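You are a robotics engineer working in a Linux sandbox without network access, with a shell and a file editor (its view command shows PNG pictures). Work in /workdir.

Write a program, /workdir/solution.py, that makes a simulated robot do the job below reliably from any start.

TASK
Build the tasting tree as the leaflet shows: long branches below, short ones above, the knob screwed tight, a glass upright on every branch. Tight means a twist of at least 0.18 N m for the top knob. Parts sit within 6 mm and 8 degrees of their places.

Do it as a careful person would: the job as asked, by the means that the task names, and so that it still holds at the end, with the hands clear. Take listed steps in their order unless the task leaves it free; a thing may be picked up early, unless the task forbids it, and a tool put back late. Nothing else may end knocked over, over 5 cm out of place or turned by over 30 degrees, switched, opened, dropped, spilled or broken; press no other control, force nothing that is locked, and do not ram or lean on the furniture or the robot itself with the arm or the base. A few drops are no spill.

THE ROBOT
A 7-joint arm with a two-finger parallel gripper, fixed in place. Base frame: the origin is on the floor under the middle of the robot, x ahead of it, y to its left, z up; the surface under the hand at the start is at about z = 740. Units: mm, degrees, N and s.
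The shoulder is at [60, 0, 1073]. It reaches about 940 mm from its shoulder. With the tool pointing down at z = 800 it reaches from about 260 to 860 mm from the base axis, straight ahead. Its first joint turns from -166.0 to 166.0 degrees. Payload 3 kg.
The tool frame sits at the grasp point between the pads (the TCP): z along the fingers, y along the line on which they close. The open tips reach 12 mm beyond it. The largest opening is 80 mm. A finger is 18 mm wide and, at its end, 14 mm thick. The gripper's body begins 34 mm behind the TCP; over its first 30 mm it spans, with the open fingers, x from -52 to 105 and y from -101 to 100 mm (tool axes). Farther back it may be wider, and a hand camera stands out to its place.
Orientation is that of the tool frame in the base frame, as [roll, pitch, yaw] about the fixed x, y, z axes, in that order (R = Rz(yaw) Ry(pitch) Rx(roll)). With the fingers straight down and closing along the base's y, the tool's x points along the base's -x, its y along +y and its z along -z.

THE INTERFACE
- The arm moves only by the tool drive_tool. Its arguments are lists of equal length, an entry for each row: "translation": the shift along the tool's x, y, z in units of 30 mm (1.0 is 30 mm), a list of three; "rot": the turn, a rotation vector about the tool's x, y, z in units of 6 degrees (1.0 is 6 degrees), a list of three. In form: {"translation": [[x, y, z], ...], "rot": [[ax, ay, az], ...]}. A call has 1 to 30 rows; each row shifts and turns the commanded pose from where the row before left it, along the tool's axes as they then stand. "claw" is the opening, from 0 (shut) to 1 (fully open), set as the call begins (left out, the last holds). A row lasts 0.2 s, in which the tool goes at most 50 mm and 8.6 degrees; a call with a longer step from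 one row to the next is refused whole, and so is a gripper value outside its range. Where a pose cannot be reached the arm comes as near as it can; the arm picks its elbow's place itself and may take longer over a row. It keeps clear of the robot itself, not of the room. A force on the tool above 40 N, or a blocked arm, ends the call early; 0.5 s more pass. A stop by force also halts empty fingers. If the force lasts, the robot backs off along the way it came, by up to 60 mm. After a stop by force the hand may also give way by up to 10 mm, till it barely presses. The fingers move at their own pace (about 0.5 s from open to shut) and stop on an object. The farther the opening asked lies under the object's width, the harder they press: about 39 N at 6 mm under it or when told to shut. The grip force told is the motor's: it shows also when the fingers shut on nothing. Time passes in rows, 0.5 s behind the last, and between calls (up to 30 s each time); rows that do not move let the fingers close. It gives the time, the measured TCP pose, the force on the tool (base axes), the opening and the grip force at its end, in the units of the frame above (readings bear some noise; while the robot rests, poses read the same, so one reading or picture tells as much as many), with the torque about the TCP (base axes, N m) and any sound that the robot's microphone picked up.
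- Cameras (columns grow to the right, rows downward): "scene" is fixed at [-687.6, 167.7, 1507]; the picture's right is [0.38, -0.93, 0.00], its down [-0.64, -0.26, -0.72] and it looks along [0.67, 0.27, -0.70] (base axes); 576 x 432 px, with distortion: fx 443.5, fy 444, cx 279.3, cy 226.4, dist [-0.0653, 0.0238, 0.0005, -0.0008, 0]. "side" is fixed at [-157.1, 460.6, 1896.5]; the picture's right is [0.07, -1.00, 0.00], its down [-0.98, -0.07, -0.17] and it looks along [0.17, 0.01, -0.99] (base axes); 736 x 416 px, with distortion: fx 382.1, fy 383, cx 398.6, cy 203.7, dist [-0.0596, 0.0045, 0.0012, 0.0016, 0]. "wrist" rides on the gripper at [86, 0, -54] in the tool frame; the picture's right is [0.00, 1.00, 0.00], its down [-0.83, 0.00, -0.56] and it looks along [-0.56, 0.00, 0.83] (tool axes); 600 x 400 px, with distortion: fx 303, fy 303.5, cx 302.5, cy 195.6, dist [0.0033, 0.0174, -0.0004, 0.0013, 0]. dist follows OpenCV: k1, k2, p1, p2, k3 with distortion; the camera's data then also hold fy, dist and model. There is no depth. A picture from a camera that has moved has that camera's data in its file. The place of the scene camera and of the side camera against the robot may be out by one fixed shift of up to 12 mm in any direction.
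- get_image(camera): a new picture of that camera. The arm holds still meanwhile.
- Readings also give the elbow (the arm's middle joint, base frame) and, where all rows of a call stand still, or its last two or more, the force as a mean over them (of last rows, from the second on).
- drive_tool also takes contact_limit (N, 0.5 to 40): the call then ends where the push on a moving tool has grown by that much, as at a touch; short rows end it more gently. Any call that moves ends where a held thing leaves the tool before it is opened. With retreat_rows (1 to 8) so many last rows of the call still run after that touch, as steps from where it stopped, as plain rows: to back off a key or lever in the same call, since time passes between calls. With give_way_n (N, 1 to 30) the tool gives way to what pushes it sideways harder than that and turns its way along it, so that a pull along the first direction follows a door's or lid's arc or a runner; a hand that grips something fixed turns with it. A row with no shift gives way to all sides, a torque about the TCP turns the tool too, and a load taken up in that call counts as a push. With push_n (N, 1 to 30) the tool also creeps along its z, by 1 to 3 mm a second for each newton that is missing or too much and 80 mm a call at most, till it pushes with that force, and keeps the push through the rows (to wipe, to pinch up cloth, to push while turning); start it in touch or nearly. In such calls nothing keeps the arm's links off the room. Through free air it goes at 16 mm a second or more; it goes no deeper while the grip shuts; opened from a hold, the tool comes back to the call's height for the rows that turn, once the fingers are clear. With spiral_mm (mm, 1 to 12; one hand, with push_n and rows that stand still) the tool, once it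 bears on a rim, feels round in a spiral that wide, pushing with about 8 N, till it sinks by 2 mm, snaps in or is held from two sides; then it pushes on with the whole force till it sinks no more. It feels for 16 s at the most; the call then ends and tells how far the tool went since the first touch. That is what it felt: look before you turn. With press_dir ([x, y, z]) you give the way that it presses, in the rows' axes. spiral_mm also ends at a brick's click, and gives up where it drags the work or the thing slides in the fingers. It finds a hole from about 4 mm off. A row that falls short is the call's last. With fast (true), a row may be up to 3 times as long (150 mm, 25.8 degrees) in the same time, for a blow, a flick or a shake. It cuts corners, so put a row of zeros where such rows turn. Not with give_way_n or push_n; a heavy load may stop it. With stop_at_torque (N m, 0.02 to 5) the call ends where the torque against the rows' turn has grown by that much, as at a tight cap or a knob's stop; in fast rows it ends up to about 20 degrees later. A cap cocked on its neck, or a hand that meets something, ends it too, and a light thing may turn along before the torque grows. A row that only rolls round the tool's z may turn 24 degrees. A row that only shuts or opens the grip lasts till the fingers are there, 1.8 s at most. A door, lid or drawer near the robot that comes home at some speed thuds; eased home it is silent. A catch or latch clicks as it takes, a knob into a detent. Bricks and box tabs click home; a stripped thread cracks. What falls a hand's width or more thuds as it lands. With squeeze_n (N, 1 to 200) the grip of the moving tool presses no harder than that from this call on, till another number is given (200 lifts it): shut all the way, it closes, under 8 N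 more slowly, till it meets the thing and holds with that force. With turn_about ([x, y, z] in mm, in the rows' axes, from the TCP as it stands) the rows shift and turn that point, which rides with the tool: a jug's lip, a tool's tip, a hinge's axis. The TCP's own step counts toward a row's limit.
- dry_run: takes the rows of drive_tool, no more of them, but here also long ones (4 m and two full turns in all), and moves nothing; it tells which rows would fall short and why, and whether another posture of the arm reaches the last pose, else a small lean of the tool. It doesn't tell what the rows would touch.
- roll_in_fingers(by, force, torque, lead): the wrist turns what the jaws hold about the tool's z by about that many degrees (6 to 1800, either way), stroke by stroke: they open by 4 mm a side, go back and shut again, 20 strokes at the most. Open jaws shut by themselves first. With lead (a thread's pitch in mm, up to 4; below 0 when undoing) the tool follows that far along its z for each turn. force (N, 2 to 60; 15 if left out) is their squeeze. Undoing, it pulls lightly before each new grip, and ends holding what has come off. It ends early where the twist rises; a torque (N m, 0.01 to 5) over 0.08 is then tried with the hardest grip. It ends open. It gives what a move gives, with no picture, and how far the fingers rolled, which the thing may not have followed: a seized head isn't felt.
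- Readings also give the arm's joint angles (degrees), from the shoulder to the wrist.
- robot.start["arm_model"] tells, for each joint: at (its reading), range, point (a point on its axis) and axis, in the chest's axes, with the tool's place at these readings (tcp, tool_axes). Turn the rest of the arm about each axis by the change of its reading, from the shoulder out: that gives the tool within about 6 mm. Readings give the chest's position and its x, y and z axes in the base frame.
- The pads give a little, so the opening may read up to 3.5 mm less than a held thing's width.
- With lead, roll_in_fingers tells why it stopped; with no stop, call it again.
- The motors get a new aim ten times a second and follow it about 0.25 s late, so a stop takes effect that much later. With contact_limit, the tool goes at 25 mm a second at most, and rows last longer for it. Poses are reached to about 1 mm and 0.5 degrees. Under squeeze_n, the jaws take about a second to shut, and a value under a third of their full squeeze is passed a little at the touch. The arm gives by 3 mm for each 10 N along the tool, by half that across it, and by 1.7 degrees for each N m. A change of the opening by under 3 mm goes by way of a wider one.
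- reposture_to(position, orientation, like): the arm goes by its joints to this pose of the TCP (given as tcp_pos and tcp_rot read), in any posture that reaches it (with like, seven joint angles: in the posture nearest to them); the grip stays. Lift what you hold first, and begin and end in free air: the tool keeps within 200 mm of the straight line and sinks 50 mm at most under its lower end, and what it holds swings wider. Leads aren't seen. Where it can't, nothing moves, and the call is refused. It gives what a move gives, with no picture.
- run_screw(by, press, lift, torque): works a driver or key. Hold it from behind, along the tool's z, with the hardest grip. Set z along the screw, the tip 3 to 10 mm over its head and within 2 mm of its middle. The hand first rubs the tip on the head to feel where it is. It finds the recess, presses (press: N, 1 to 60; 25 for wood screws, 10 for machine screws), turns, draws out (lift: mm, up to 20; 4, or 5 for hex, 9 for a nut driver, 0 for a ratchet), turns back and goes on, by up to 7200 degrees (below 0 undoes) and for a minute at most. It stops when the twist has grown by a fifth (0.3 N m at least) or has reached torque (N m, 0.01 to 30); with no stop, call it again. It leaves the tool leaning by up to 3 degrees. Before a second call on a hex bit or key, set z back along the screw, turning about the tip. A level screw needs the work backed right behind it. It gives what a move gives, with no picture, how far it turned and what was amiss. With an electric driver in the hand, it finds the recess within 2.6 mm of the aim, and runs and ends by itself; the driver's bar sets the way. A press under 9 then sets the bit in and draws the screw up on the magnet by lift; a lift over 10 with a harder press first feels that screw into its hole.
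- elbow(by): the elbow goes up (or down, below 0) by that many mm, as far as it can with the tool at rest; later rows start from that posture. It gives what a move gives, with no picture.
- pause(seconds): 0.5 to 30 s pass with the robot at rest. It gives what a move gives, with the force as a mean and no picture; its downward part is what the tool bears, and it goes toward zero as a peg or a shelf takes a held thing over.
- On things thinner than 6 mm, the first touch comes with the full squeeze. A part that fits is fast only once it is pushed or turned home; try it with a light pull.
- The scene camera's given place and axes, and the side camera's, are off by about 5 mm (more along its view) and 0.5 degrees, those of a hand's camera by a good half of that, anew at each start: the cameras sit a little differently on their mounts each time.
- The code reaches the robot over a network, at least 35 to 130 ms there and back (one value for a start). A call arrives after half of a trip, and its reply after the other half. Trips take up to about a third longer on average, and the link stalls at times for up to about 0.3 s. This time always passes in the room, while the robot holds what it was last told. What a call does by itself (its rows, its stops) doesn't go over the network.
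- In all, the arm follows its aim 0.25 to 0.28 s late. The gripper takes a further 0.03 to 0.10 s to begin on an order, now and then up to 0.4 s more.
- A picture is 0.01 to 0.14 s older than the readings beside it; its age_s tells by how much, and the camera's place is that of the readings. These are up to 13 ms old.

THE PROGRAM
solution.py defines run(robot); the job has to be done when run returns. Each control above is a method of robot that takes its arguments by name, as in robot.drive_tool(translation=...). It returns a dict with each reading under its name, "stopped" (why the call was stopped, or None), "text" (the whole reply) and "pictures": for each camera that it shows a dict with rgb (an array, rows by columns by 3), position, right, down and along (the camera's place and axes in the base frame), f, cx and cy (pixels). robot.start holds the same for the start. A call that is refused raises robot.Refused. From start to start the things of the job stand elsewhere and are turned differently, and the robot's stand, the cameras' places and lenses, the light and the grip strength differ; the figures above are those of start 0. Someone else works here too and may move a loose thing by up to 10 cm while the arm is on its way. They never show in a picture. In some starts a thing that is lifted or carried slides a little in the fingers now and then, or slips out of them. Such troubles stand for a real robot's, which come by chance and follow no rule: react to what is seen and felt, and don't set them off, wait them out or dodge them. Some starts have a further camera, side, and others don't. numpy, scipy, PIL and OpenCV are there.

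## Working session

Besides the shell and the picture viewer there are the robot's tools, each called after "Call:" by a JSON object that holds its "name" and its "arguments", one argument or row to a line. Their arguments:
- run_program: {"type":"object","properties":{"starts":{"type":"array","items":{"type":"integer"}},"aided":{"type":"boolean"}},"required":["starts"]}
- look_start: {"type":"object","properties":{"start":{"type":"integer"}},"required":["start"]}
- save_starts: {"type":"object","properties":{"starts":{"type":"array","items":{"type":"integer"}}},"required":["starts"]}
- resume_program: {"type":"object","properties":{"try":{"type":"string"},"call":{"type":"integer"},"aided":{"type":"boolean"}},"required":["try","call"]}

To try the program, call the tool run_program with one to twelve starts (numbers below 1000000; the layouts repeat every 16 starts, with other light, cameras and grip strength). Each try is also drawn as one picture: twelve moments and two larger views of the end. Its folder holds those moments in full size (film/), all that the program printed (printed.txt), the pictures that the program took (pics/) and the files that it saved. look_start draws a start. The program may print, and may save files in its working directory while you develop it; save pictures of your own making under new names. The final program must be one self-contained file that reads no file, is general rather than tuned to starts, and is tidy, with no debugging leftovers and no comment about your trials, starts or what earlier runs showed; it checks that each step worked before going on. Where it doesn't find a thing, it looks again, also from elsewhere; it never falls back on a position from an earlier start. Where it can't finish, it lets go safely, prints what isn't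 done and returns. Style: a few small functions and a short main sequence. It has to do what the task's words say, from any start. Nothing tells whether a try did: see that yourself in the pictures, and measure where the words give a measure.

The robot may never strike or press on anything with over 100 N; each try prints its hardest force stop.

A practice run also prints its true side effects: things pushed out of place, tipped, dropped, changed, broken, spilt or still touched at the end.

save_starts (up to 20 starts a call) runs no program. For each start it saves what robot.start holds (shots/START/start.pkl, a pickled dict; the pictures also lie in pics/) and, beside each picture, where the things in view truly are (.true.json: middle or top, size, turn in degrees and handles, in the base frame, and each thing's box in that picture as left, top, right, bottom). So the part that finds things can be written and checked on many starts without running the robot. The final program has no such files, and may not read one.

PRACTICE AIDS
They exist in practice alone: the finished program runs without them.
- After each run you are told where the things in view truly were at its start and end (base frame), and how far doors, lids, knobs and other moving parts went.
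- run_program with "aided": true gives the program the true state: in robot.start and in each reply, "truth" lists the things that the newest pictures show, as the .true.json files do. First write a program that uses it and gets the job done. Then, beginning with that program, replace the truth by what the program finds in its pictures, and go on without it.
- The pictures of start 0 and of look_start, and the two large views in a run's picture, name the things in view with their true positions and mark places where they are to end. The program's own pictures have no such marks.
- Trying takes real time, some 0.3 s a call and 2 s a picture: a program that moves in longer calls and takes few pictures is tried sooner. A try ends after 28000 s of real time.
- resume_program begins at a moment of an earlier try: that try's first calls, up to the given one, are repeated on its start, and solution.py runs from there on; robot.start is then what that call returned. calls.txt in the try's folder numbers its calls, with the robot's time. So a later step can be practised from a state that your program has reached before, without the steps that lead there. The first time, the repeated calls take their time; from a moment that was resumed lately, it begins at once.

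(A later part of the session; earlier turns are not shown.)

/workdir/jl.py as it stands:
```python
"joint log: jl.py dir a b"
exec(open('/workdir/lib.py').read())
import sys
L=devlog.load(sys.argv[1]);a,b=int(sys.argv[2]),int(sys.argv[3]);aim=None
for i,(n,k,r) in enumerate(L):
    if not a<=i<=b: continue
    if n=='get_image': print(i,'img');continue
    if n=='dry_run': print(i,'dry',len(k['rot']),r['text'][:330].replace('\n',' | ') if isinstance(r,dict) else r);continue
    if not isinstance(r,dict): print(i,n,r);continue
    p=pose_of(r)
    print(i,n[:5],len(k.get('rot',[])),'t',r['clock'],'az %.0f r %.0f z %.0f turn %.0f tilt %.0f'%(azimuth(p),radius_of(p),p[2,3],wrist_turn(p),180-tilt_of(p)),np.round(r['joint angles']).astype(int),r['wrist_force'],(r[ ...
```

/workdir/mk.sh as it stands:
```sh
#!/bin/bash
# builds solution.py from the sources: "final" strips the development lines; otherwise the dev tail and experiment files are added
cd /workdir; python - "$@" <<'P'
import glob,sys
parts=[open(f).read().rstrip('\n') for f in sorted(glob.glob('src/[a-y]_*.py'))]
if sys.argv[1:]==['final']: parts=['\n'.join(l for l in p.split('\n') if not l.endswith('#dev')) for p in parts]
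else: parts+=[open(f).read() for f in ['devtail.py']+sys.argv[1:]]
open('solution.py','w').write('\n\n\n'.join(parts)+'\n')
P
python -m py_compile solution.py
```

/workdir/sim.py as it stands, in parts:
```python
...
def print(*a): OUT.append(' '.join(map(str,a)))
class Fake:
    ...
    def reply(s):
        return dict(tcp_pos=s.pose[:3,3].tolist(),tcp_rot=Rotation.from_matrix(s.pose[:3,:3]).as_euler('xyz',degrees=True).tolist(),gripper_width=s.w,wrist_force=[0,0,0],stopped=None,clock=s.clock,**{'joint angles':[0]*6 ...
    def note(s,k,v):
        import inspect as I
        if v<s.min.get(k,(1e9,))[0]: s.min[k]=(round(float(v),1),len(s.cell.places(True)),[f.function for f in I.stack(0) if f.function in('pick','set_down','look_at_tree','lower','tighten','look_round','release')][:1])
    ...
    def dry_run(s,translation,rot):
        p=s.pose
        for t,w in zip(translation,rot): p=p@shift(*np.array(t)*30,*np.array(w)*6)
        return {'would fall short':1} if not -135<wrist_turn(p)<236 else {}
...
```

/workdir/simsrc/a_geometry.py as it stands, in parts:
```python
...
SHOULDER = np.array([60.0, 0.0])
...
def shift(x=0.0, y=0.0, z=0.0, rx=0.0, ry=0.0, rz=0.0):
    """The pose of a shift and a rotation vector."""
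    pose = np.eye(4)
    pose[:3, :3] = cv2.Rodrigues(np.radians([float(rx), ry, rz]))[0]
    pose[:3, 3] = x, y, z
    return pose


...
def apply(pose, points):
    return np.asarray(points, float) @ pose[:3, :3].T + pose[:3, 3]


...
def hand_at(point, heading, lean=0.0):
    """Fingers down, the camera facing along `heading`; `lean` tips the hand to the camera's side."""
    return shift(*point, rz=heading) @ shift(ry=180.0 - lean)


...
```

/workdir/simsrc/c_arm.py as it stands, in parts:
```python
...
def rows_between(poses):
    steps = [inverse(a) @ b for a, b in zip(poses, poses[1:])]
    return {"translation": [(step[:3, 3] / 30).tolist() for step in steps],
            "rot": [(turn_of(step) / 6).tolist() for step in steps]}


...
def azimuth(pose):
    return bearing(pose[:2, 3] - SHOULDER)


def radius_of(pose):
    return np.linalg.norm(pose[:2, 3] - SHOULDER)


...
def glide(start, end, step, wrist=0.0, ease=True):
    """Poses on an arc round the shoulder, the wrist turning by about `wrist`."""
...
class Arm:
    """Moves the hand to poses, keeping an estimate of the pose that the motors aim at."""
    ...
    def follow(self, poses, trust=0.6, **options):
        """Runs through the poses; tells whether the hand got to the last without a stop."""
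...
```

```bash
cd /workdir; grep -v "^  refit\|^  inhand\|^pushed\|^shut\|^  kinds\|tree under" runs/032_start230/printed.txt | cut -c1-200; python jl.py runs/032_start230 297 325 | cut -c1-420; cat top.py ik.py; cat sim.py
```

```text
  calibrate foot #0 [-3.67  1.53  0.17  0.    0.   -3.6 ] 0.70/1544
SCENARIO 230
set down t 83.6 F [-0.4 -0.7 -1. ] w 22.0 [-0.55  1.11 -0.19 -0.18  0.06 -0.09] row 8: the force on the tool changed by 
  unwind [126. -31. -76. 120. -32.  71. -22.] 96.2 [ 42.  -5.  -1. 122.  -0.  64. -45.] 99.5
Setback: the long branch is not where it was.
  fallen sleeve #12 [ 19.42  29.81  -3.62  91.42  51.67 -91.47] 0.69/338
['s', 's', 's', 'l', 'l', 's', 'l', 'l', 'k', 'h', 'g', 'g', 'g', 'g', 'g', 'g', 'g', 'g', 's']
Moving a glass to a free spot.
set down t 234.5 F [ 0.7 -0.6  0. ] w 50.9 [-0.9   0.89 -0.   -0.   -0.1   0.3 ] row 8: the force on the tool changed by 
Moving a hub to a free spot.
set down t 268.3 F [0.  0.4 0.1] w 58.6 [0.52 0.33 0.1  0.1  0.   0.08] row 9: the force on the tool changed by 
Moving a glass to a free spot.
set down t 306.3 F [ 0.3 -0.1  0.7] w 51.1 [ 0.56 -0.59 -0.   -0.2   0.1   0.1 ] row 9: the force on the tool changed by 
  unwind [ 53.  -8.  45. 123.   7.  63. -51.] 315.0 [ 96.  -6.   3. 122.   1.  63. -45.] 317.1
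Moving a glass to a free spot.
set down t 343.4 F [ 0.  -0.7  0.3] w 51.4 [ 0.23  0.2  -0.09  0.1   0.1   0.1 ] row 8: the force on the tool changed by 
Moving a sleeve to a free spot.
set down t 381.1 F [-0.8 -0.7  0.8] w 21.6 [ 0.84 -1.43  1.06  0.13 -0.14  0.34] row 8: the force on the tool changed by 
CK p0 call 158 t 385.5 real 499
CK p1 call 180 t 444.5 real 567
  unwind [ -2. -22.  73. 121.  22.  68. -62.] 449.6 [ 75.  -6.   2. 122.   0.  63. -45.] 452.6
CK p2 call 210 t 494.4 real 632
spiral t 554.9 F [ 0.28 -0.19  2.8 ] w 7.7 [ 0.01  0.78 -0.46  0.19 -1.73 -0.04]  {'the tool went since the first touch': [0.3, 0.7, -1.4]}
CK p3 call 240 t 559.9 real 725
  unwind [ 23. -12.  60. 122.  12.  64. -54.] 566.8 [ 83.  -6.   3. 122.   0.  63. -46.] 569.3
Setback: found no long branch that can be brought to the tree.
['s', 's', 's', 's', 'l', 'k', 's', 'h', 'g', 'g', 'g', 'g', 'g', 'g', 'g', 'g']
CK p3 call 299 t 615.5 real 836
Moving a long branch to a free spot.
  fell short 66 66 [121.7, -4.2, -5.1, 146.2, -0.6, 37.9, -65.6]
Setback: the long branch is out of reach.
  fallen long branch #48 [  75.58   22.59  -15.51   -0.22   -1.14 -163.61] 0.71/792
['s', 's', 's', 's', 'k', 's', 'h', 'g', 'g', 'g', 'g', 'g', 'g', 'g', 'g', 'l']
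Moving a long branch to a free spot.
  fell short 67 67 [139.5, -5.9, -22.2, 148.4, 13.1, 34.8, -79.5]
Setback: the long branch is out of reach.
  fallen long branch #52 [  75.49   22.7   -15.53   -0.26   -1.66 -163.78] 0.70/789
['s', 's', 's', 's', 'k', 's', 'h', 'g', 'g', 'g', 'g', 'g', 'g', 'g', 'g', 'l']
Moving a long branch to a free spot.
  fell short 67 67 [139.7, -6.1, -22.4, 148.4, 13.6, 35.2, -79.9]
Setback: the long branch is out of reach.
  fallen long branch #56 [  75.95   23.35  -15.69   -0.11   -1.3  -163.58] 0.71/791
['s', 's', 's', 's', 'k', 's', 'h', 'g', 'g', 'g', 'g', 'g', 'g', 'g', 'g', 'l']
Moving a long branch to a free spot.
  fell short 67 67 [136.7, -6.0, -19.4, 148.4, 13.6, 35.1, -79.8]
Setback: the long branch is out of reach.
  fallen long branch #60 [  75.95   22.66  -16.03   -0.76   -2.13 -163.86] 0.71/790
['s', 's', 's', 's', 'k', 's', 'h', 'g', 'g', 'g', 'g', 'g', 'g', 'g', 'g', 'l']
Moving a long branch to a free spot.
  fell short 67 67 [146.1, -6.2, -28.2, 148.8, 13.3, 34.5, -79.9]
Setback: the long branch is out of reach.
Not done: 1 x long branch not in place; 1 x sleeve not in place; 1 x hub not in place; 1 x knob not in place; 4 x short branch not in place; 8 x glass not in place; the knob is not tight.
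297 img
298 drive 15 t 615.5 az 84 r 507 z 971 turn -78 tilt 25 [ 72   5   5 128  27  59  55] [-0.9, 0.3, 0.2]  
299 img
300 dry 5 would fall short: row 2, 3, 4, 5 (row 2: the arm would meet the robot's body; short by 189.0 mm and 23.0 degrees; another posture of the arm reaches the last pose)
301 dry 7 would fall short: row 2, 3, 4, 5, 6, 7 (row 2: the arm would meet the robot's body; short by 5.0 mm and 1.0 degrees; another posture of the arm reaches the last pose)
302 dry 6 would fall short: row 3, 4, 5, 6 (row 3: the arm would meet the robot's body; short by 121.0 mm and 14.0 degrees; another posture of the arm reaches the last pose)
303 dry 5 would fall short: row 2, 3, 4, 5 (row 2: the arm would meet the robot's body; short by 202.0 mm and 24.0 degrees; another posture of the arm reaches the last pose)
304 dry 7 would fall short: row 2, 3, 4, 5, 6, 7 (row 2: the arm would meet the robot's body; short by 6.0 mm and 2.0 degrees; another posture of the arm reaches the last pose)
305 dry 7 would fall short: row 2, 3, 4, 5, 6, 7 (row 2: the arm would meet the robot's body; short by 35.0 mm and 11.0 degrees; another posture of the arm reaches the last pose)
306 dry 7 would fall short: row 2, 3, 4, 5, 6, 7 (row 2: the arm would meet the robot's body; short by 34.0 mm and 11.0 degrees; another posture of the arm reaches the last pose)
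307 dry 6 would fall short: row 3, 4, 5, 6 (row 3: the arm would meet the robot's body; short by 116.0 mm and 14.0 degrees; another posture of the arm reaches the last pose)
308 dry 5 would fall short: row 2, 3, 4, 5 (row 2: the arm would meet the robot's body; short by 189.0 mm and 23.0 degrees; another posture of the arm reaches the last pose)
309 dry 7 would fall short: row 2, 3, 4, 5, 6, 7 (row 2: the arm would meet the robot's body; short by 5.0 mm and 1.0 degrees; another posture of the arm reaches the last pose)
310 dry 6 would fall short: row 3, 4, 5, 6 (row 3: the arm would meet the robot's body; short by 121.0 mm and 14.0 degrees; another posture of the arm reaches the last pose)
311 dry 5 would fall short: row 2, 3, 4, 5 (row 2: the arm would meet the robot's body; short by 202.0 mm and 24.0 degrees; another posture of the arm reaches the last pose)
312 dry 7 would fall short: row 2, 3, 4, 5, 6, 7 (row 2: the arm would meet the robot's body; short by 6.0 mm and 2.0 degrees; another posture of the arm reaches the last pose)
313 dry 7 would fall short: row 2, 3, 4, 5, 6, 7 (row 2: the arm would meet the robot's body; short by 35.0 mm and 11.0 degrees; another posture of the arm reaches the last pose)
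314 dry 7 would fall short: row 2, 3, 4, 5, 6, 7 (row 2: the arm would meet the robot's body; short by 34.0 mm and 11.0 degrees; another posture of the arm reaches the last pose)
315 dry 6 would fall short: row 3, 4, 5, 6 (row 3: the arm would meet the robot's body; short by 116.0 mm and 14.0 degrees; another posture of the arm reaches the last pose)
316 dry 8 every row is in reach
317 dry 12 every row is in reach
318 drive 21 t 642.1 az 105 r 460 z 957 turn 38 tilt 5 [ 83  -4  24 140  -2  47 -36] [-0.2, 0.0, -0.5]  
319 drive 21 t 645.5 az 117 r 449 z 935 turn 66 tilt 0 [122  -4  -5 146  -1  38 -66] [-0.6, -0.1, -0.1]  
320 drive 22 t 648.2 az 117 r 448 z 936 turn 66 tilt 0 [127  -4 -10 146  -1  38 -66] [-0.4, -0.4, -0.1]  
321 drive 5 t 649.8 az 117 r 448 z 935 turn 66 tilt 0 [127  -4 -10 146  -1  38 -66] [0.5, -0.8, 0.8]  
322 drive 3 t 651.4 az 117 r 448 z 935 turn 66 tilt 0 [127  -4 -10 146  -1  38 -66] [0.8, 0.1, 0.6]  
323 drive 6 t 653.2 az 111 r 449 z 955 turn 67 tilt 0 [123  -7 -12 146  -2  41 -66] [0.0, 0.6, -0.2]  
324 drive 13 t 656.6 az 110 r 494 z 1188 turn -0 tilt 17 [114  -1  -4 100   0  98   0] [-0.5, 0.2, 0.1]  
325 img
def top_view(cell,f,extra=()):
    im=np.full((900,1300,3),255,np.uint8);px=lambda p:(int(650-p[1]*.9+380),int(800-p[0]*.9-100))
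    for p in cell.table: cv2.circle(im,px(p),1,(0,200,0),-1)
    for r in (370,740,860): cv2.circle(im,px(SHOULDER),int(r*.9),(200,200,200),1)
    for P in cell.besides():
        col={'leaflet':(200,200,0),'foot':(90,90,90),'glass':(255,0,0),'knob':(0,0,255)}.get(P.kind,(0,150,220))
        for p in P.cloud: cv2.circle(im,px(p),1,col,-1)
    for p in extra: cv2.circle(im,px(p),2,(255,0,255),-1)
    cv2.imwrite(f,im)
"offline IK from the arm model"
from scipy.optimize import least_squares
import pickle,devlog
AM=pickle.load(open('/workdir/runs/028_start36/log.pkl','rb'))[2]['arm_model']
def fk(q):
    T=np.eye(4)
    for a,at,p,ax in zip(q,AM['at'],AM['point'],AM['axis']):
        ax=np.array(ax)/np.linalg.norm(ax)
        T=T@shift(*p)@shift(0,0,0,*(ax*(a-at)))@shift(*-np.array(p))
    H=np.eye(4);H[:3,:3]=np.array(AM['tool_axes']).T;H[:3,3]=AM['tcp']
    return shift(z=1073)@T@H
RG=np.array(AM['range'])
def ik(hand,q0=None,w3=0.02):
    q0=np.array([azimuth(hand),30,0,90,0,70,-wrist_turn(hand)] if q0 is None else q0,float);q0=np.clip(q0,RG[:,0]+1,RG[:,1]-1)
    def f(q):
        e=inverse(hand)@fk(q);return np.r_[e[:3,3],4*turn_of(e),w3*q[2]]
    s=least_squares(f,q0,bounds=(RG[:,0],RG[:,1]));return s.x,np.linalg.norm(s.fun[:6])
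def load_ck(f):
    d=pickle.load(open(f,'rb'))
    class R: start=dict(tcp_pos=[0,0,0],tcp_rot=[0,0,0])
    c=Cell(R);P=[p and Part(*p) for p in d['parts']];c.leaflet,c.tree,c.held,c.loose=P[0],P[1],P[2],P[3:]
    for k,v in d['st'].items(): setattr(c,k,v)
    for pl,po in zip([p for s in c.steps for p in s],d['places']): c.fill(pl,po)
    c.arm.aim=d['aim'];return c
"offline: the planner and the paths, on a kinematic stand-in"
exec(open('/workdir/lib.py').read())
import sys,time,builtins
def trace(*a): pass
def tell(*a): pass
def save(*a): pass
LOG=[];OUT=[]
def print(*a): OUT.append(' '.join(map(str,a)))
class Fake:
    class Refused(Exception): pass
    def __init__(s,start):
        s.pose=pose_of(start);s.w=80;s.clock=0;s.turn=wrist_turn(s.pose);s.start=s.reply();s.cell=None;s.min={}
    def reply(s):
        return dict(tcp_pos=s.pose[:3,3].tolist(),tcp_rot=Rotation.from_matrix(s.pose[:3,:3]).as_euler('xyz',degrees=True).tolist(),gripper_width=s.w,wrist_force=[0,0,0],stopped=None,clock=s.clock,**{'joint angles':[0]*6+[-s.turn]})
    def note(s,k,v):
        import inspect as I
        if v<s.min.get(k,(1e9,))[0]: s.min[k]=(round(float(v),1),len(s.cell.places(True)),[f.function for f in I.stack(0) if f.function in('pick','set_down','look_at_tree','lower','tighten','look_round','release')][:1])
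    def drive_tool(s,translation,rot,claw=None,**k):
        assert len(translation)<=30
        c=s.cell
        if claw is not None: s.w=claw*80 if claw else 0
        if c.held and s.w==0: s.w=HANDLING[c.held.kind].width
        others=[p for p in c.besides(c.held) if p is not TARGET[0]];room=Room(others);room.boxes=np.array([(b.frame[:3,3],b.half) for b in PALM+fingers(s.w or HANDLING[TARGET[0].kind].width if TARGET[0] else s.w or 30)])
        for t,w in zip(translation,rot):
            assert np.linalg.norm(t)*30<=50 and np.linalg.norm(w)*6<=8.6
            s.pose=s.pose@shift(*np.array(t)*30,*np.array(w)*6);s.clock+=.2
            s.turn+=wrap(wrist_turn(s.pose)-s.turn)
            if np.any(t) or np.any(w):
                if TARGET[1]: continue
                s.note('hand',room.gap(s.pose) if s.pose[2,3]>770 or room.gap(s.pose)<2 else 30);(room.gap(s.pose)<1) and OUT.append(f'way hit {len(c.places(True))} z{s.pose[2,3]:.0f} w{s.w} {c.held and c.held.kind} {[p.kind for p in others if (lambda r:(setattr(r,"boxes",room.boxes),r.gap(s.pose))[1])(Room([p]))<1][:2]}');s.note('crook',-10*forearm_of(s.pose)[0][:3,2]@s.pose[:3,2]);s.note('spare',forearm_of(s.pose)[1]);s.note('wrist',min(s.turn+135,235-s.turn))
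                if c.held:
                    P=s.pose@inverse(c.grip);near=np.linalg.norm((P[:3,3]-c.tree.at)[:2])<110 and np.hypot(*t[:2])<.2
                    s.note('held',Room([p for p in others if not(near and p is c.tree)]).gap_round(c.held.kind,P))
        s.clock+=.5;return s.reply()
    def dry_run(s,translation,rot):
        p=s.pose
        for t,w in zip(translation,rot): p=p@shift(*np.array(t)*30,*np.array(w)*6)
        return {'would fall short':1} if not -135<wrist_turn(p)<236 else {}
TARGET=[None,False]
_reach=reach_for
def reach_for(cell,part,grip):
    TARGET[0]=part;return _reach(cell,part,grip)
_pick=pick
def pick(cell,part,plan):
    LOG.append((part.kind,round(float(np.degrees(np.arccos(-plan.grip[2,2]))))));_pick(cell,part,plan);TARGET[0]=None
Cell.look=lambda s:None
Cell.refit=lambda *a:True
def check_hold(*a): pass
def check_grip(*a): pass
def is_other_length(*a): return False
def support(*a): return 1,100
def push_home(cell,seat): cell.arm.move(raised(seat@cell.grip,HANDLING[cell.held.kind].stop),5.);return True
def roll_tight(cell): return True
_t=tighten
_sf=shift_foot
def shift_foot(cell,way):
    OUT.append(f'way {way}');TARGET[1]=True;_sf(cell,way);TARGET[:]=None,False
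def tighten(cell,place):
    TARGET[1]=True;_t(cell,place);TARGET[1]=False
def layout(s):
    try: return pickle.load(open(f'v/lay{s}.pkl','rb'))
    except FileNotFoundError: pass
    V,L=views_of(survey_dir(s),pickle.load(open(f'v/mount{s}.pkl','rb')))
    d=dict(start={k:L[0][2][k] for k in('tcp_pos','tcp_rot')},table=table_top(V[:7],20.),P=[(k,p) for k,p,sc in pickle.load(open(f'v/parts{s}.pkl','rb')) if sc>.45])
    pickle.dump(d,open(f'v/lay{s}.pkl','wb'));return d
def simulate(s,seed=0,edit=None):
    d=layout(s);P=[Part(k,p.copy()) for k,p in d['P']];robot=Fake(d['start']);cell=robot.cell=Cell(robot);LOG.clear();OUT.clear()
    cell.leaflet=[p for p in P if p.kind=='leaflet'][0];cell.tree=[p for p in P if p.kind=='foot'][0];cell.loose=[p for p in P if p.kind not in('foot','leaflet')];cell.table=d['table']
    rng=np.random.default_rng(seed*100+s);note=''
    if seed:
        m=cell.tree if seed%2 else cell.loose[rng.integers(19)];old=m.pose;eq=ConvexHull(cell.table[:,:2]).equations
        for _ in range(300):
            m.pose=shift(rz=rng.uniform(0,360))@shift(rng.uniform(40,100));m.pose=shift(*m.pose[:3,3])@old@shift(rz=rng.uniform(-25,25))
            if Room(cell.besides(m)).gap_round(m.kind,m.pose)>4 and (m.cloud[:,:2]@eq[:,:2].T+eq[:,2]).max()<0 and KDTree(m.cloud[:,:2]).query(cell.leaflet.cloud[:,:2])[0].min()>6: break
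        else: m.pose=old
        note=f'moved {m.kind} by {distance(old,m.pose):.0f}'
    if edit: note+=edit(cell,rng)
    cell.survey=lambda:cell.look_round(np.r_[cell.tree.at[:2],cell.top()-105]);cell.inspect=cell.survey
    t=time.time();res='ok'
    try: build(cell)
    except Trouble as e: res='FAIL '+str(e)
    builtins.print(s,seed,note,res,len(cell.places(True)),'foot r',round(radius_of(cell.tree.pose)),'parks',sum('Moving a' in o for o in OUT),[o for o in OUT if 'way' in o][:3],'t',round(robot.clock),'cpu',round(time.time()-t),robot.min,''.join(f'{k[0]}{l or ""} ' for k,l in LOG),flush=True)
    return cell
if __name__=='__main__':
    for seed in eval(sys.argv[2]):
        for s in eval(sys.argv[1]): simulate(s,seed)
```

```bash
cd /workdir; cat > x_sw.py <<'E'
import re
def run(robot):
    arm=Arm(robot)
    P=lambda az,r,z,turn,lean=0: hand_at(apply(shift(*SHOULDER,rz=az),[r,0,z]),az+turn,lean)
    def rep(goal,like):
        angles = Rotation.from_matrix(goal[:3, :3]).as_euler("xyz", degrees=True).tolist()
        try: arm.note(robot.reposture_to(position=goal[:3, 3].tolist(), orientation=angles, like=like))
        except robot.Refused as e: print('refused',e)
    def st(tag): 
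        p=arm.pose;print(tag,'az %.0f r %.0f z %.0f'%(azimuth(p),radius_of(p),p[2,3]),np.round(arm.reply['joint angles']),arm.reply['elbow'],arm.reply['clock'],flush=True)
    def dmap():
        AZ=list(range(95,151,5))
        for r in (330,390,460,530):
            line=[]
            for z in (765,825,890,960,1035):
                poses=[arm.aim]+glide(arm.aim,P(90,r,z,45),100,ease=False)[-8:];n=len(poses)-1
                poses+=[P(a,r,z,45) for a in AZ]
                t=robot.dry_run(**rows_between(poses))['text']
                m=re.search(r'row (\d+): ([^;]*)',t)
                line.append('ok     ' if not m else '%3d %s'%(([90]*n+AZ)[int(m.group(1))-1],'bod' if 'body' in m.group(2) else 'oth'))
            print('   ',r,' | '.join(line),flush=True)
    for lean in (0,15,30,45):
        arm.follow(glide(arm.aim,P(90,520,1090,45),40))
        rep(P(90,520,1090,45),[90,0,0,120,0,60,-45] if not lean else [0,lean,90,120,-lean,60,-45]);st('lean %d'%lean)
        dmap()
        for az,r,z in ((100,390,1060),(115,390,1060),(125,390,1060),(135,390,1060),(145,390,1060),(125,460,1040),(100,460,1060)):
            arm.follow(glide(arm.aim,P(az,r,z,45),40));st('  to %d %d'%(az,r))
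    rep(P(105,420,1060,45),[105,0,0,140,0,60,-45]);st('plain')
    for by in (-15,-15,-20):
        arm.note(robot.elbow(by=by));st('elbow %d'%by);print(arm.reply['text'][-150:])
E
./mk.sh x_sw.py
```

```text
(no output)
```

Call:
{"name": "run_program", "arguments": {
  "starts": [46]
}}

```text
start 46: the program ran to its end; ended at 91 s after 120 calls; force stops 0; side effects: none; picture: runs/033_start46/film.png
truly, at the start (base frame, mm): tree foot middle [139.0, 527.0, 827.0], turned -18.0 degrees; trunk sleeve middle [121.0, 348.0, 775.0], turned -62.0 degrees; upper hub middle [57.0, 377.0, 752.0], turned -83.0 degrees; long branch middle [-163.0, 339.0, 755.0], turned -162.0 degrees; tasting glass middle [274.0, 681.0, 774.0], turned -63.0 degrees; long branch middle [-151.0, 457.0, 755.0], turned -109.0 degrees; tasting glass middle [662.0, 360.0, 774.0], turned 0.0 degrees; long branch middle [-89.0, 722.0, 755.0], turned -24.0 degrees; tasting glass middle [426.0, 543.0, 774.0], turned 128.0 degrees; long branch middle [-209.0, 608.0, 755.0], turned 166.0 degrees; tasting glass middle [457.0, 406.0, 774.0], turned 30.0 degrees; short branch middle [-40.0, 365.0, 755.0], turned 12.0 degrees; tasting glass middle [244.0, 376.0, 774.0], turned -134.0 degrees; short branch middle [-39.0, 454.0, 755.0], turned 165.0 degrees; tasting glass middle [546.0, 488.0, 774.0], turned 179.0 degrees; short branch middle [-14.0, 601.0, 755.0], turned 98.0 degrees
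truly, at the end (base frame, mm): tree foot middle [139.0, 527.0, 827.0], turned -18.0 degrees; trunk sleeve middle [121.0, 348.0, 775.0], turned -62.0 degrees; upper hub middle [57.0, 377.0, 752.0], turned -83.0 degrees; long branch middle [-163.0, 339.0, 755.0], turned -162.0 degrees; tasting glass middle [274.0, 681.0, 774.0], turned -63.0 degrees; long branch middle [-151.0, 457.0, 755.0], turned -109.0 degrees; tasting glass middle [662.0, 360.0, 774.0], turned 0.0 degrees; long branch middle [-89.0, 722.0, 755.0], turned -24.0 degrees; tasting glass middle [426.0, 543.0, 774.0], turned 128.0 degrees; long branch middle [-209.0, 608.0, 755.0], turned 166.0 degrees; tasting glass middle [457.0, 406.0, 774.0], turned 30.0 degrees; short branch middle [-40.0, 365.0, 755.0], turned 12.0 degrees; tasting glass middle [244.0, 376.0, 774.0], turned -134.0 degrees; short branch middle [-39.0, 454.0, 755.0], turned 165.0 degrees; tasting glass middle [546.0, 488.0, 774.0], turned 179.0 degrees; short branch middle [-14.0, 601.0, 755.0], turned 98.0 degrees
390 az 100 r 391 z 1060 [-25.  42. 131. 146. -33.  68. -18.] [243.4, -17.1, 1345.0] 50.0
  to 115 390 az 115 r 390 z 1060 [-14.  40. 134. 146. -30.  66. -20.] [229.1, 19.4, 1351.6] 51.8
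  to 125 390 az 125 r 389 z 1060 [ 17.  61. 120. 144. -50.  83.  -4.] [282.3, 143.2, 1262.9] 54.5
  to 135 390 az 132 r 389 z 1060 [ 43.  93. 120. 140. -68. 111.  11.] [239.8, 269.7, 1100.5] 56.7
  to 145 390 az 132 r 389 z 1060 [ 43.  93. 120. 140. -68. 111.  11.] [239.8, 269.7, 1100.5] 57.5
  to 125 460 az 125 r 461 z 1040 [ 40.  80. 111. 131. -68. 100.   4.] [244.6, 255.1, 1154.7] 59.5
  to 100 460 az 100 r 461 z 1059 [ 15.  80. 114. 130. -67. 101.   4.] [334.1, 150.6, 1159.5] 62.0
lean 45 az 90 r 520 z 1090 [ -6.  28. 105. 121. -29.  70. -23.] [197.1, 66.7, 1362.2] 66.0
    330 125 bod | 125 bod | 125 bod | 125 bod | 125 bod
    390 135 bod | 135 bod | 135 bod | 135 bod | 135 bod
    460 140 bod | 140 bod | 140 bod | 140 bod | 140 bod
    530 ok      | ok      | ok      | ok      | ok     
  to 100 390 az 100 r 390 z 1060 [-22.  45. 128. 146. -36.  70. -15.] [261.4, -7.9, 1331.4] 70.0
  to 115 390 az 115 r 390 z 1060 [-11.  42. 131. 146. -32.  68. -18.] [239.4, 30.0, 1345.9] 71.8
  to 125 390 az 125 r 390 z 1060 [ 18.  61. 120. 143. -50.  83.  -4.] [284.9, 147.9, 1264.7] 74.0
  to 135 390 az 132 r 389 z 1060 [ 44.  94. 121. 140. -68. 112.  11.] [239.7, 271.2, 1099.0] 76.4
  to 145 390 az 132 r 389 z 1060 [ 44.  94. 121. 140. -68. 112.  11.] [239.7, 271.2, 1099.0] 77.2
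  to 125 460 az 125 r 460 z 1041 [ 40.  82. 112. 131. -69. 100.   4.] [246.7, 257.7, 1149.1] 79.0
  to 100 460 az 100 r 460 z 1060 [ 16.  81. 114. 130. -68. 102.   4.] [336.9, 155.7, 1154.4] 81.4
plain az 105 r 420 z 1060 [102. -21.   3. 143.   1.  58. -46.] [66.5, -39.5, 1396.6] 86.6
elbow -15 az 105 r 420 z 1060 [143. -26. -36. 142. -17.  61. -31.] [153.6, -11.2, 1386.8] 88.4
60.7, -31.1]
elbow: [153.6, -11.2, 1386.8]
chest position: [-0.1, -0.0, 1072.9]
chest axes: [[1.0, 0.0, 0.0], [0.0, 1.0, 0.0001], [0.0, -0.0001, 1.0]]
elbow -15 az 105 r 420 z 1060 [153. -30. -45. 142. -24.  63. -26.] [183.5, 0.1, 1377.8] 89.5
, -23.5, 62.7, -26.1]
elbow: [183.5, 0.1, 1377.8]
chest position: [-0.1, -0.0, 1072.9]
chest axes: [[1.0, 0.0, 0.0], [0.0, 1.0, 0.0], [0.0, 0.0, 1.0]]
elbow -20 az 105 r 420 z 1060 [162. -36. -52. 141. -30.  66. -21.] [213.2, 20.9, 1359.1] 90.5
 -30.2, 65.7, -20.7]
elbow: [213.2, 20.9, 1359.1]
chest position: [-0.1, -0.0, 1072.9]
chest axes: [[1.0, 0.0, 0.0], [0.0, 1.0, 0.0], [0.0, 0.0, 1.0]]
```

```bash
cd /workdir; head -42 runs/033_start46/printed.txt
```

```text
lean 0 az 90 r 520 z 1090 [ 88.  -6.   2. 122.   0.  63. -45.] [56.4, 52.0, 1396.7] 5.9
    330 125 bod | 110 bod | 125 bod | 125 bod | 120 bod
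    390 130 bod | 125 bod | 120 bod | 120 bod | 120 bod
    460 135 bod | 135 bod | 130 bod | 120 bod | 125 bod
    530 ok      | ok      | 145 bod | 140 bod | 120 bod
  to 100 390 az 100 r 390 z 1061 [ 94. -27.   5. 148.   3.  60. -47.] [58.3, -71.0, 1390.8] 9.8
  to 115 390 az 115 r 390 z 1060 [142. -30. -26. 148. -14.  61. -33.] [159.4, -28.2, 1383.7] 12.6
  to 125 390 az 117 r 390 z 1060 [158. -34. -38. 147. -23.  63. -26.] [195.2, -0.6, 1369.3] 14.1
  to 135 390 az 117 r 390 z 1060 [158. -34. -38. 147. -23.  63. -26.] [195.2, -0.6, 1369.3] 14.9
  to 145 390 az 117 r 390 z 1060 [158. -34. -38. 147. -23.  63. -26.] [195.2, -0.6, 1369.3] 15.7
  to 125 460 az 118 r 396 z 1059 [161. -34. -40. 146. -24.  63. -26.] [194.5, 8.1, 1372.3] 16.7
  to 100 460 az 100 r 460 z 1060 [140. -18. -38. 136. -13.  59. -35.] [119.5, 13.3, 1394.0] 18.7
lean 15 az 90 r 520 z 1090 [ -6.  28. 105. 121. -29.  70. -23.] [201.1, 66.5, 1361.0] 26.2
    330 125 bod | 125 bod | 125 bod | 125 bod | 125 bod
    390 135 bod | 135 bod | 135 bod | 135 bod | 135 bod
    460 140 bod | 140 bod | 140 bod | 140 bod | 140 bod
    530 ok      | ok      | ok      | ok      | ok     
  to 100 390 az 100 r 389 z 1060 [-22.  45. 128. 146. -36.  71. -15.] [256.0, -9.6, 1330.6] 30.3
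  to 115 390 az 115 r 390 z 1061 [-11.  42. 131. 146. -32.  68. -18.] [238.9, 31.9, 1344.9] 32.1
  to 125 390 az 125 r 390 z 1060 [ 16.  59. 121. 144. -49.  82.  -5.] [283.8, 138.5, 1271.9] 34.4
  to 135 390 az 132 r 390 z 1060 [ 44.  94. 121. 140. -68. 112.  11.] [238.9, 273.1, 1090.8] 36.7
  to 145 390 az 132 r 390 z 1060 [ 44.  94. 121. 140. -68. 112.  11.] [238.9, 273.1, 1090.8] 37.5
  to 125 460 az 125 r 460 z 1040 [ 40.  81. 112. 131. -69. 100.   4.] [245.4, 256.2, 1148.7] 39.3
  to 100 460 az 100 r 460 z 1061 [ 16.  82. 114. 129. -68. 103.   5.] [334.9, 156.4, 1155.7] 41.9
lean 30 az 90 r 520 z 1090 [-10.  22. 107. 121. -23.  68. -27.] [170.2, 60.9, 1377.4] 46.1
    330 125 bod | 125 bod | 125 bod | 125 bod | 125 bod
    390 135 bod | 135 bod | 135 bod | 135 bod | 135 bod
    460 140 bod | 140 bod | 140 bod | 140 bod | 140 bod
    530 ok      | ok      | ok      | ok      | ok     
  to 100 390 az 100 r 391 z 1060 [-25.  42. 131. 146. -33.  68. -18.] [243.4, -17.1, 1345.0] 50.0
  to 115 390 az 115 r 390 z 1060 [-14.  40. 134. 146. -30.  66. -20.] [229.1, 19.4, 1351.6] 51.8
  to 125 390 az 125 r 389 z 1060 [ 17.  61. 120. 144. -50.  83.  -4.] [282.3, 143.2, 1262.9] 54.5
  to 135 390 az 132 r 389 z 1060 [ 43.  93. 120. 140. -68. 111.  11.] [239.8, 269.7, 1100.5] 56.7
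  to 145 390 az 132 r 389 z 1060 [ 43.  93. 120. 140. -68. 111.  11.] [239.8, 269.7, 1100.5] 57.5
  to 125 460 az 125 r 461 z 1040 [ 40.  80. 111. 131. -68. 100.   4.] [244.6, 255.1, 1154.7] 59.5
  to 100 460 az 100 r 461 z 1059 [ 15.  80. 114. 130. -67. 101.   4.] [334.1, 150.6, 1159.5] 62.0
lean 45 az 90 r 520 z 1090 [ -6.  28. 105. 121. -29.  70. -23.] [197.1, 66.7, 1362.2] 66.0
    330 125 bod | 125 bod | 125 bod | 125 bod | 125 bod
    390 135 bod | 135 bod | 135 bod | 135 bod | 135 bod
    460 140 bod | 140 bod | 140 bod | 140 bod | 140 bod
    530 ok      | ok      | ok      | ok      | ok     
  to 100 390 az 100 r 390 z 1060 [-22.  45. 128. 146. -36.  70. -15.] [261.4, -7.9, 1331.4] 70.0
```

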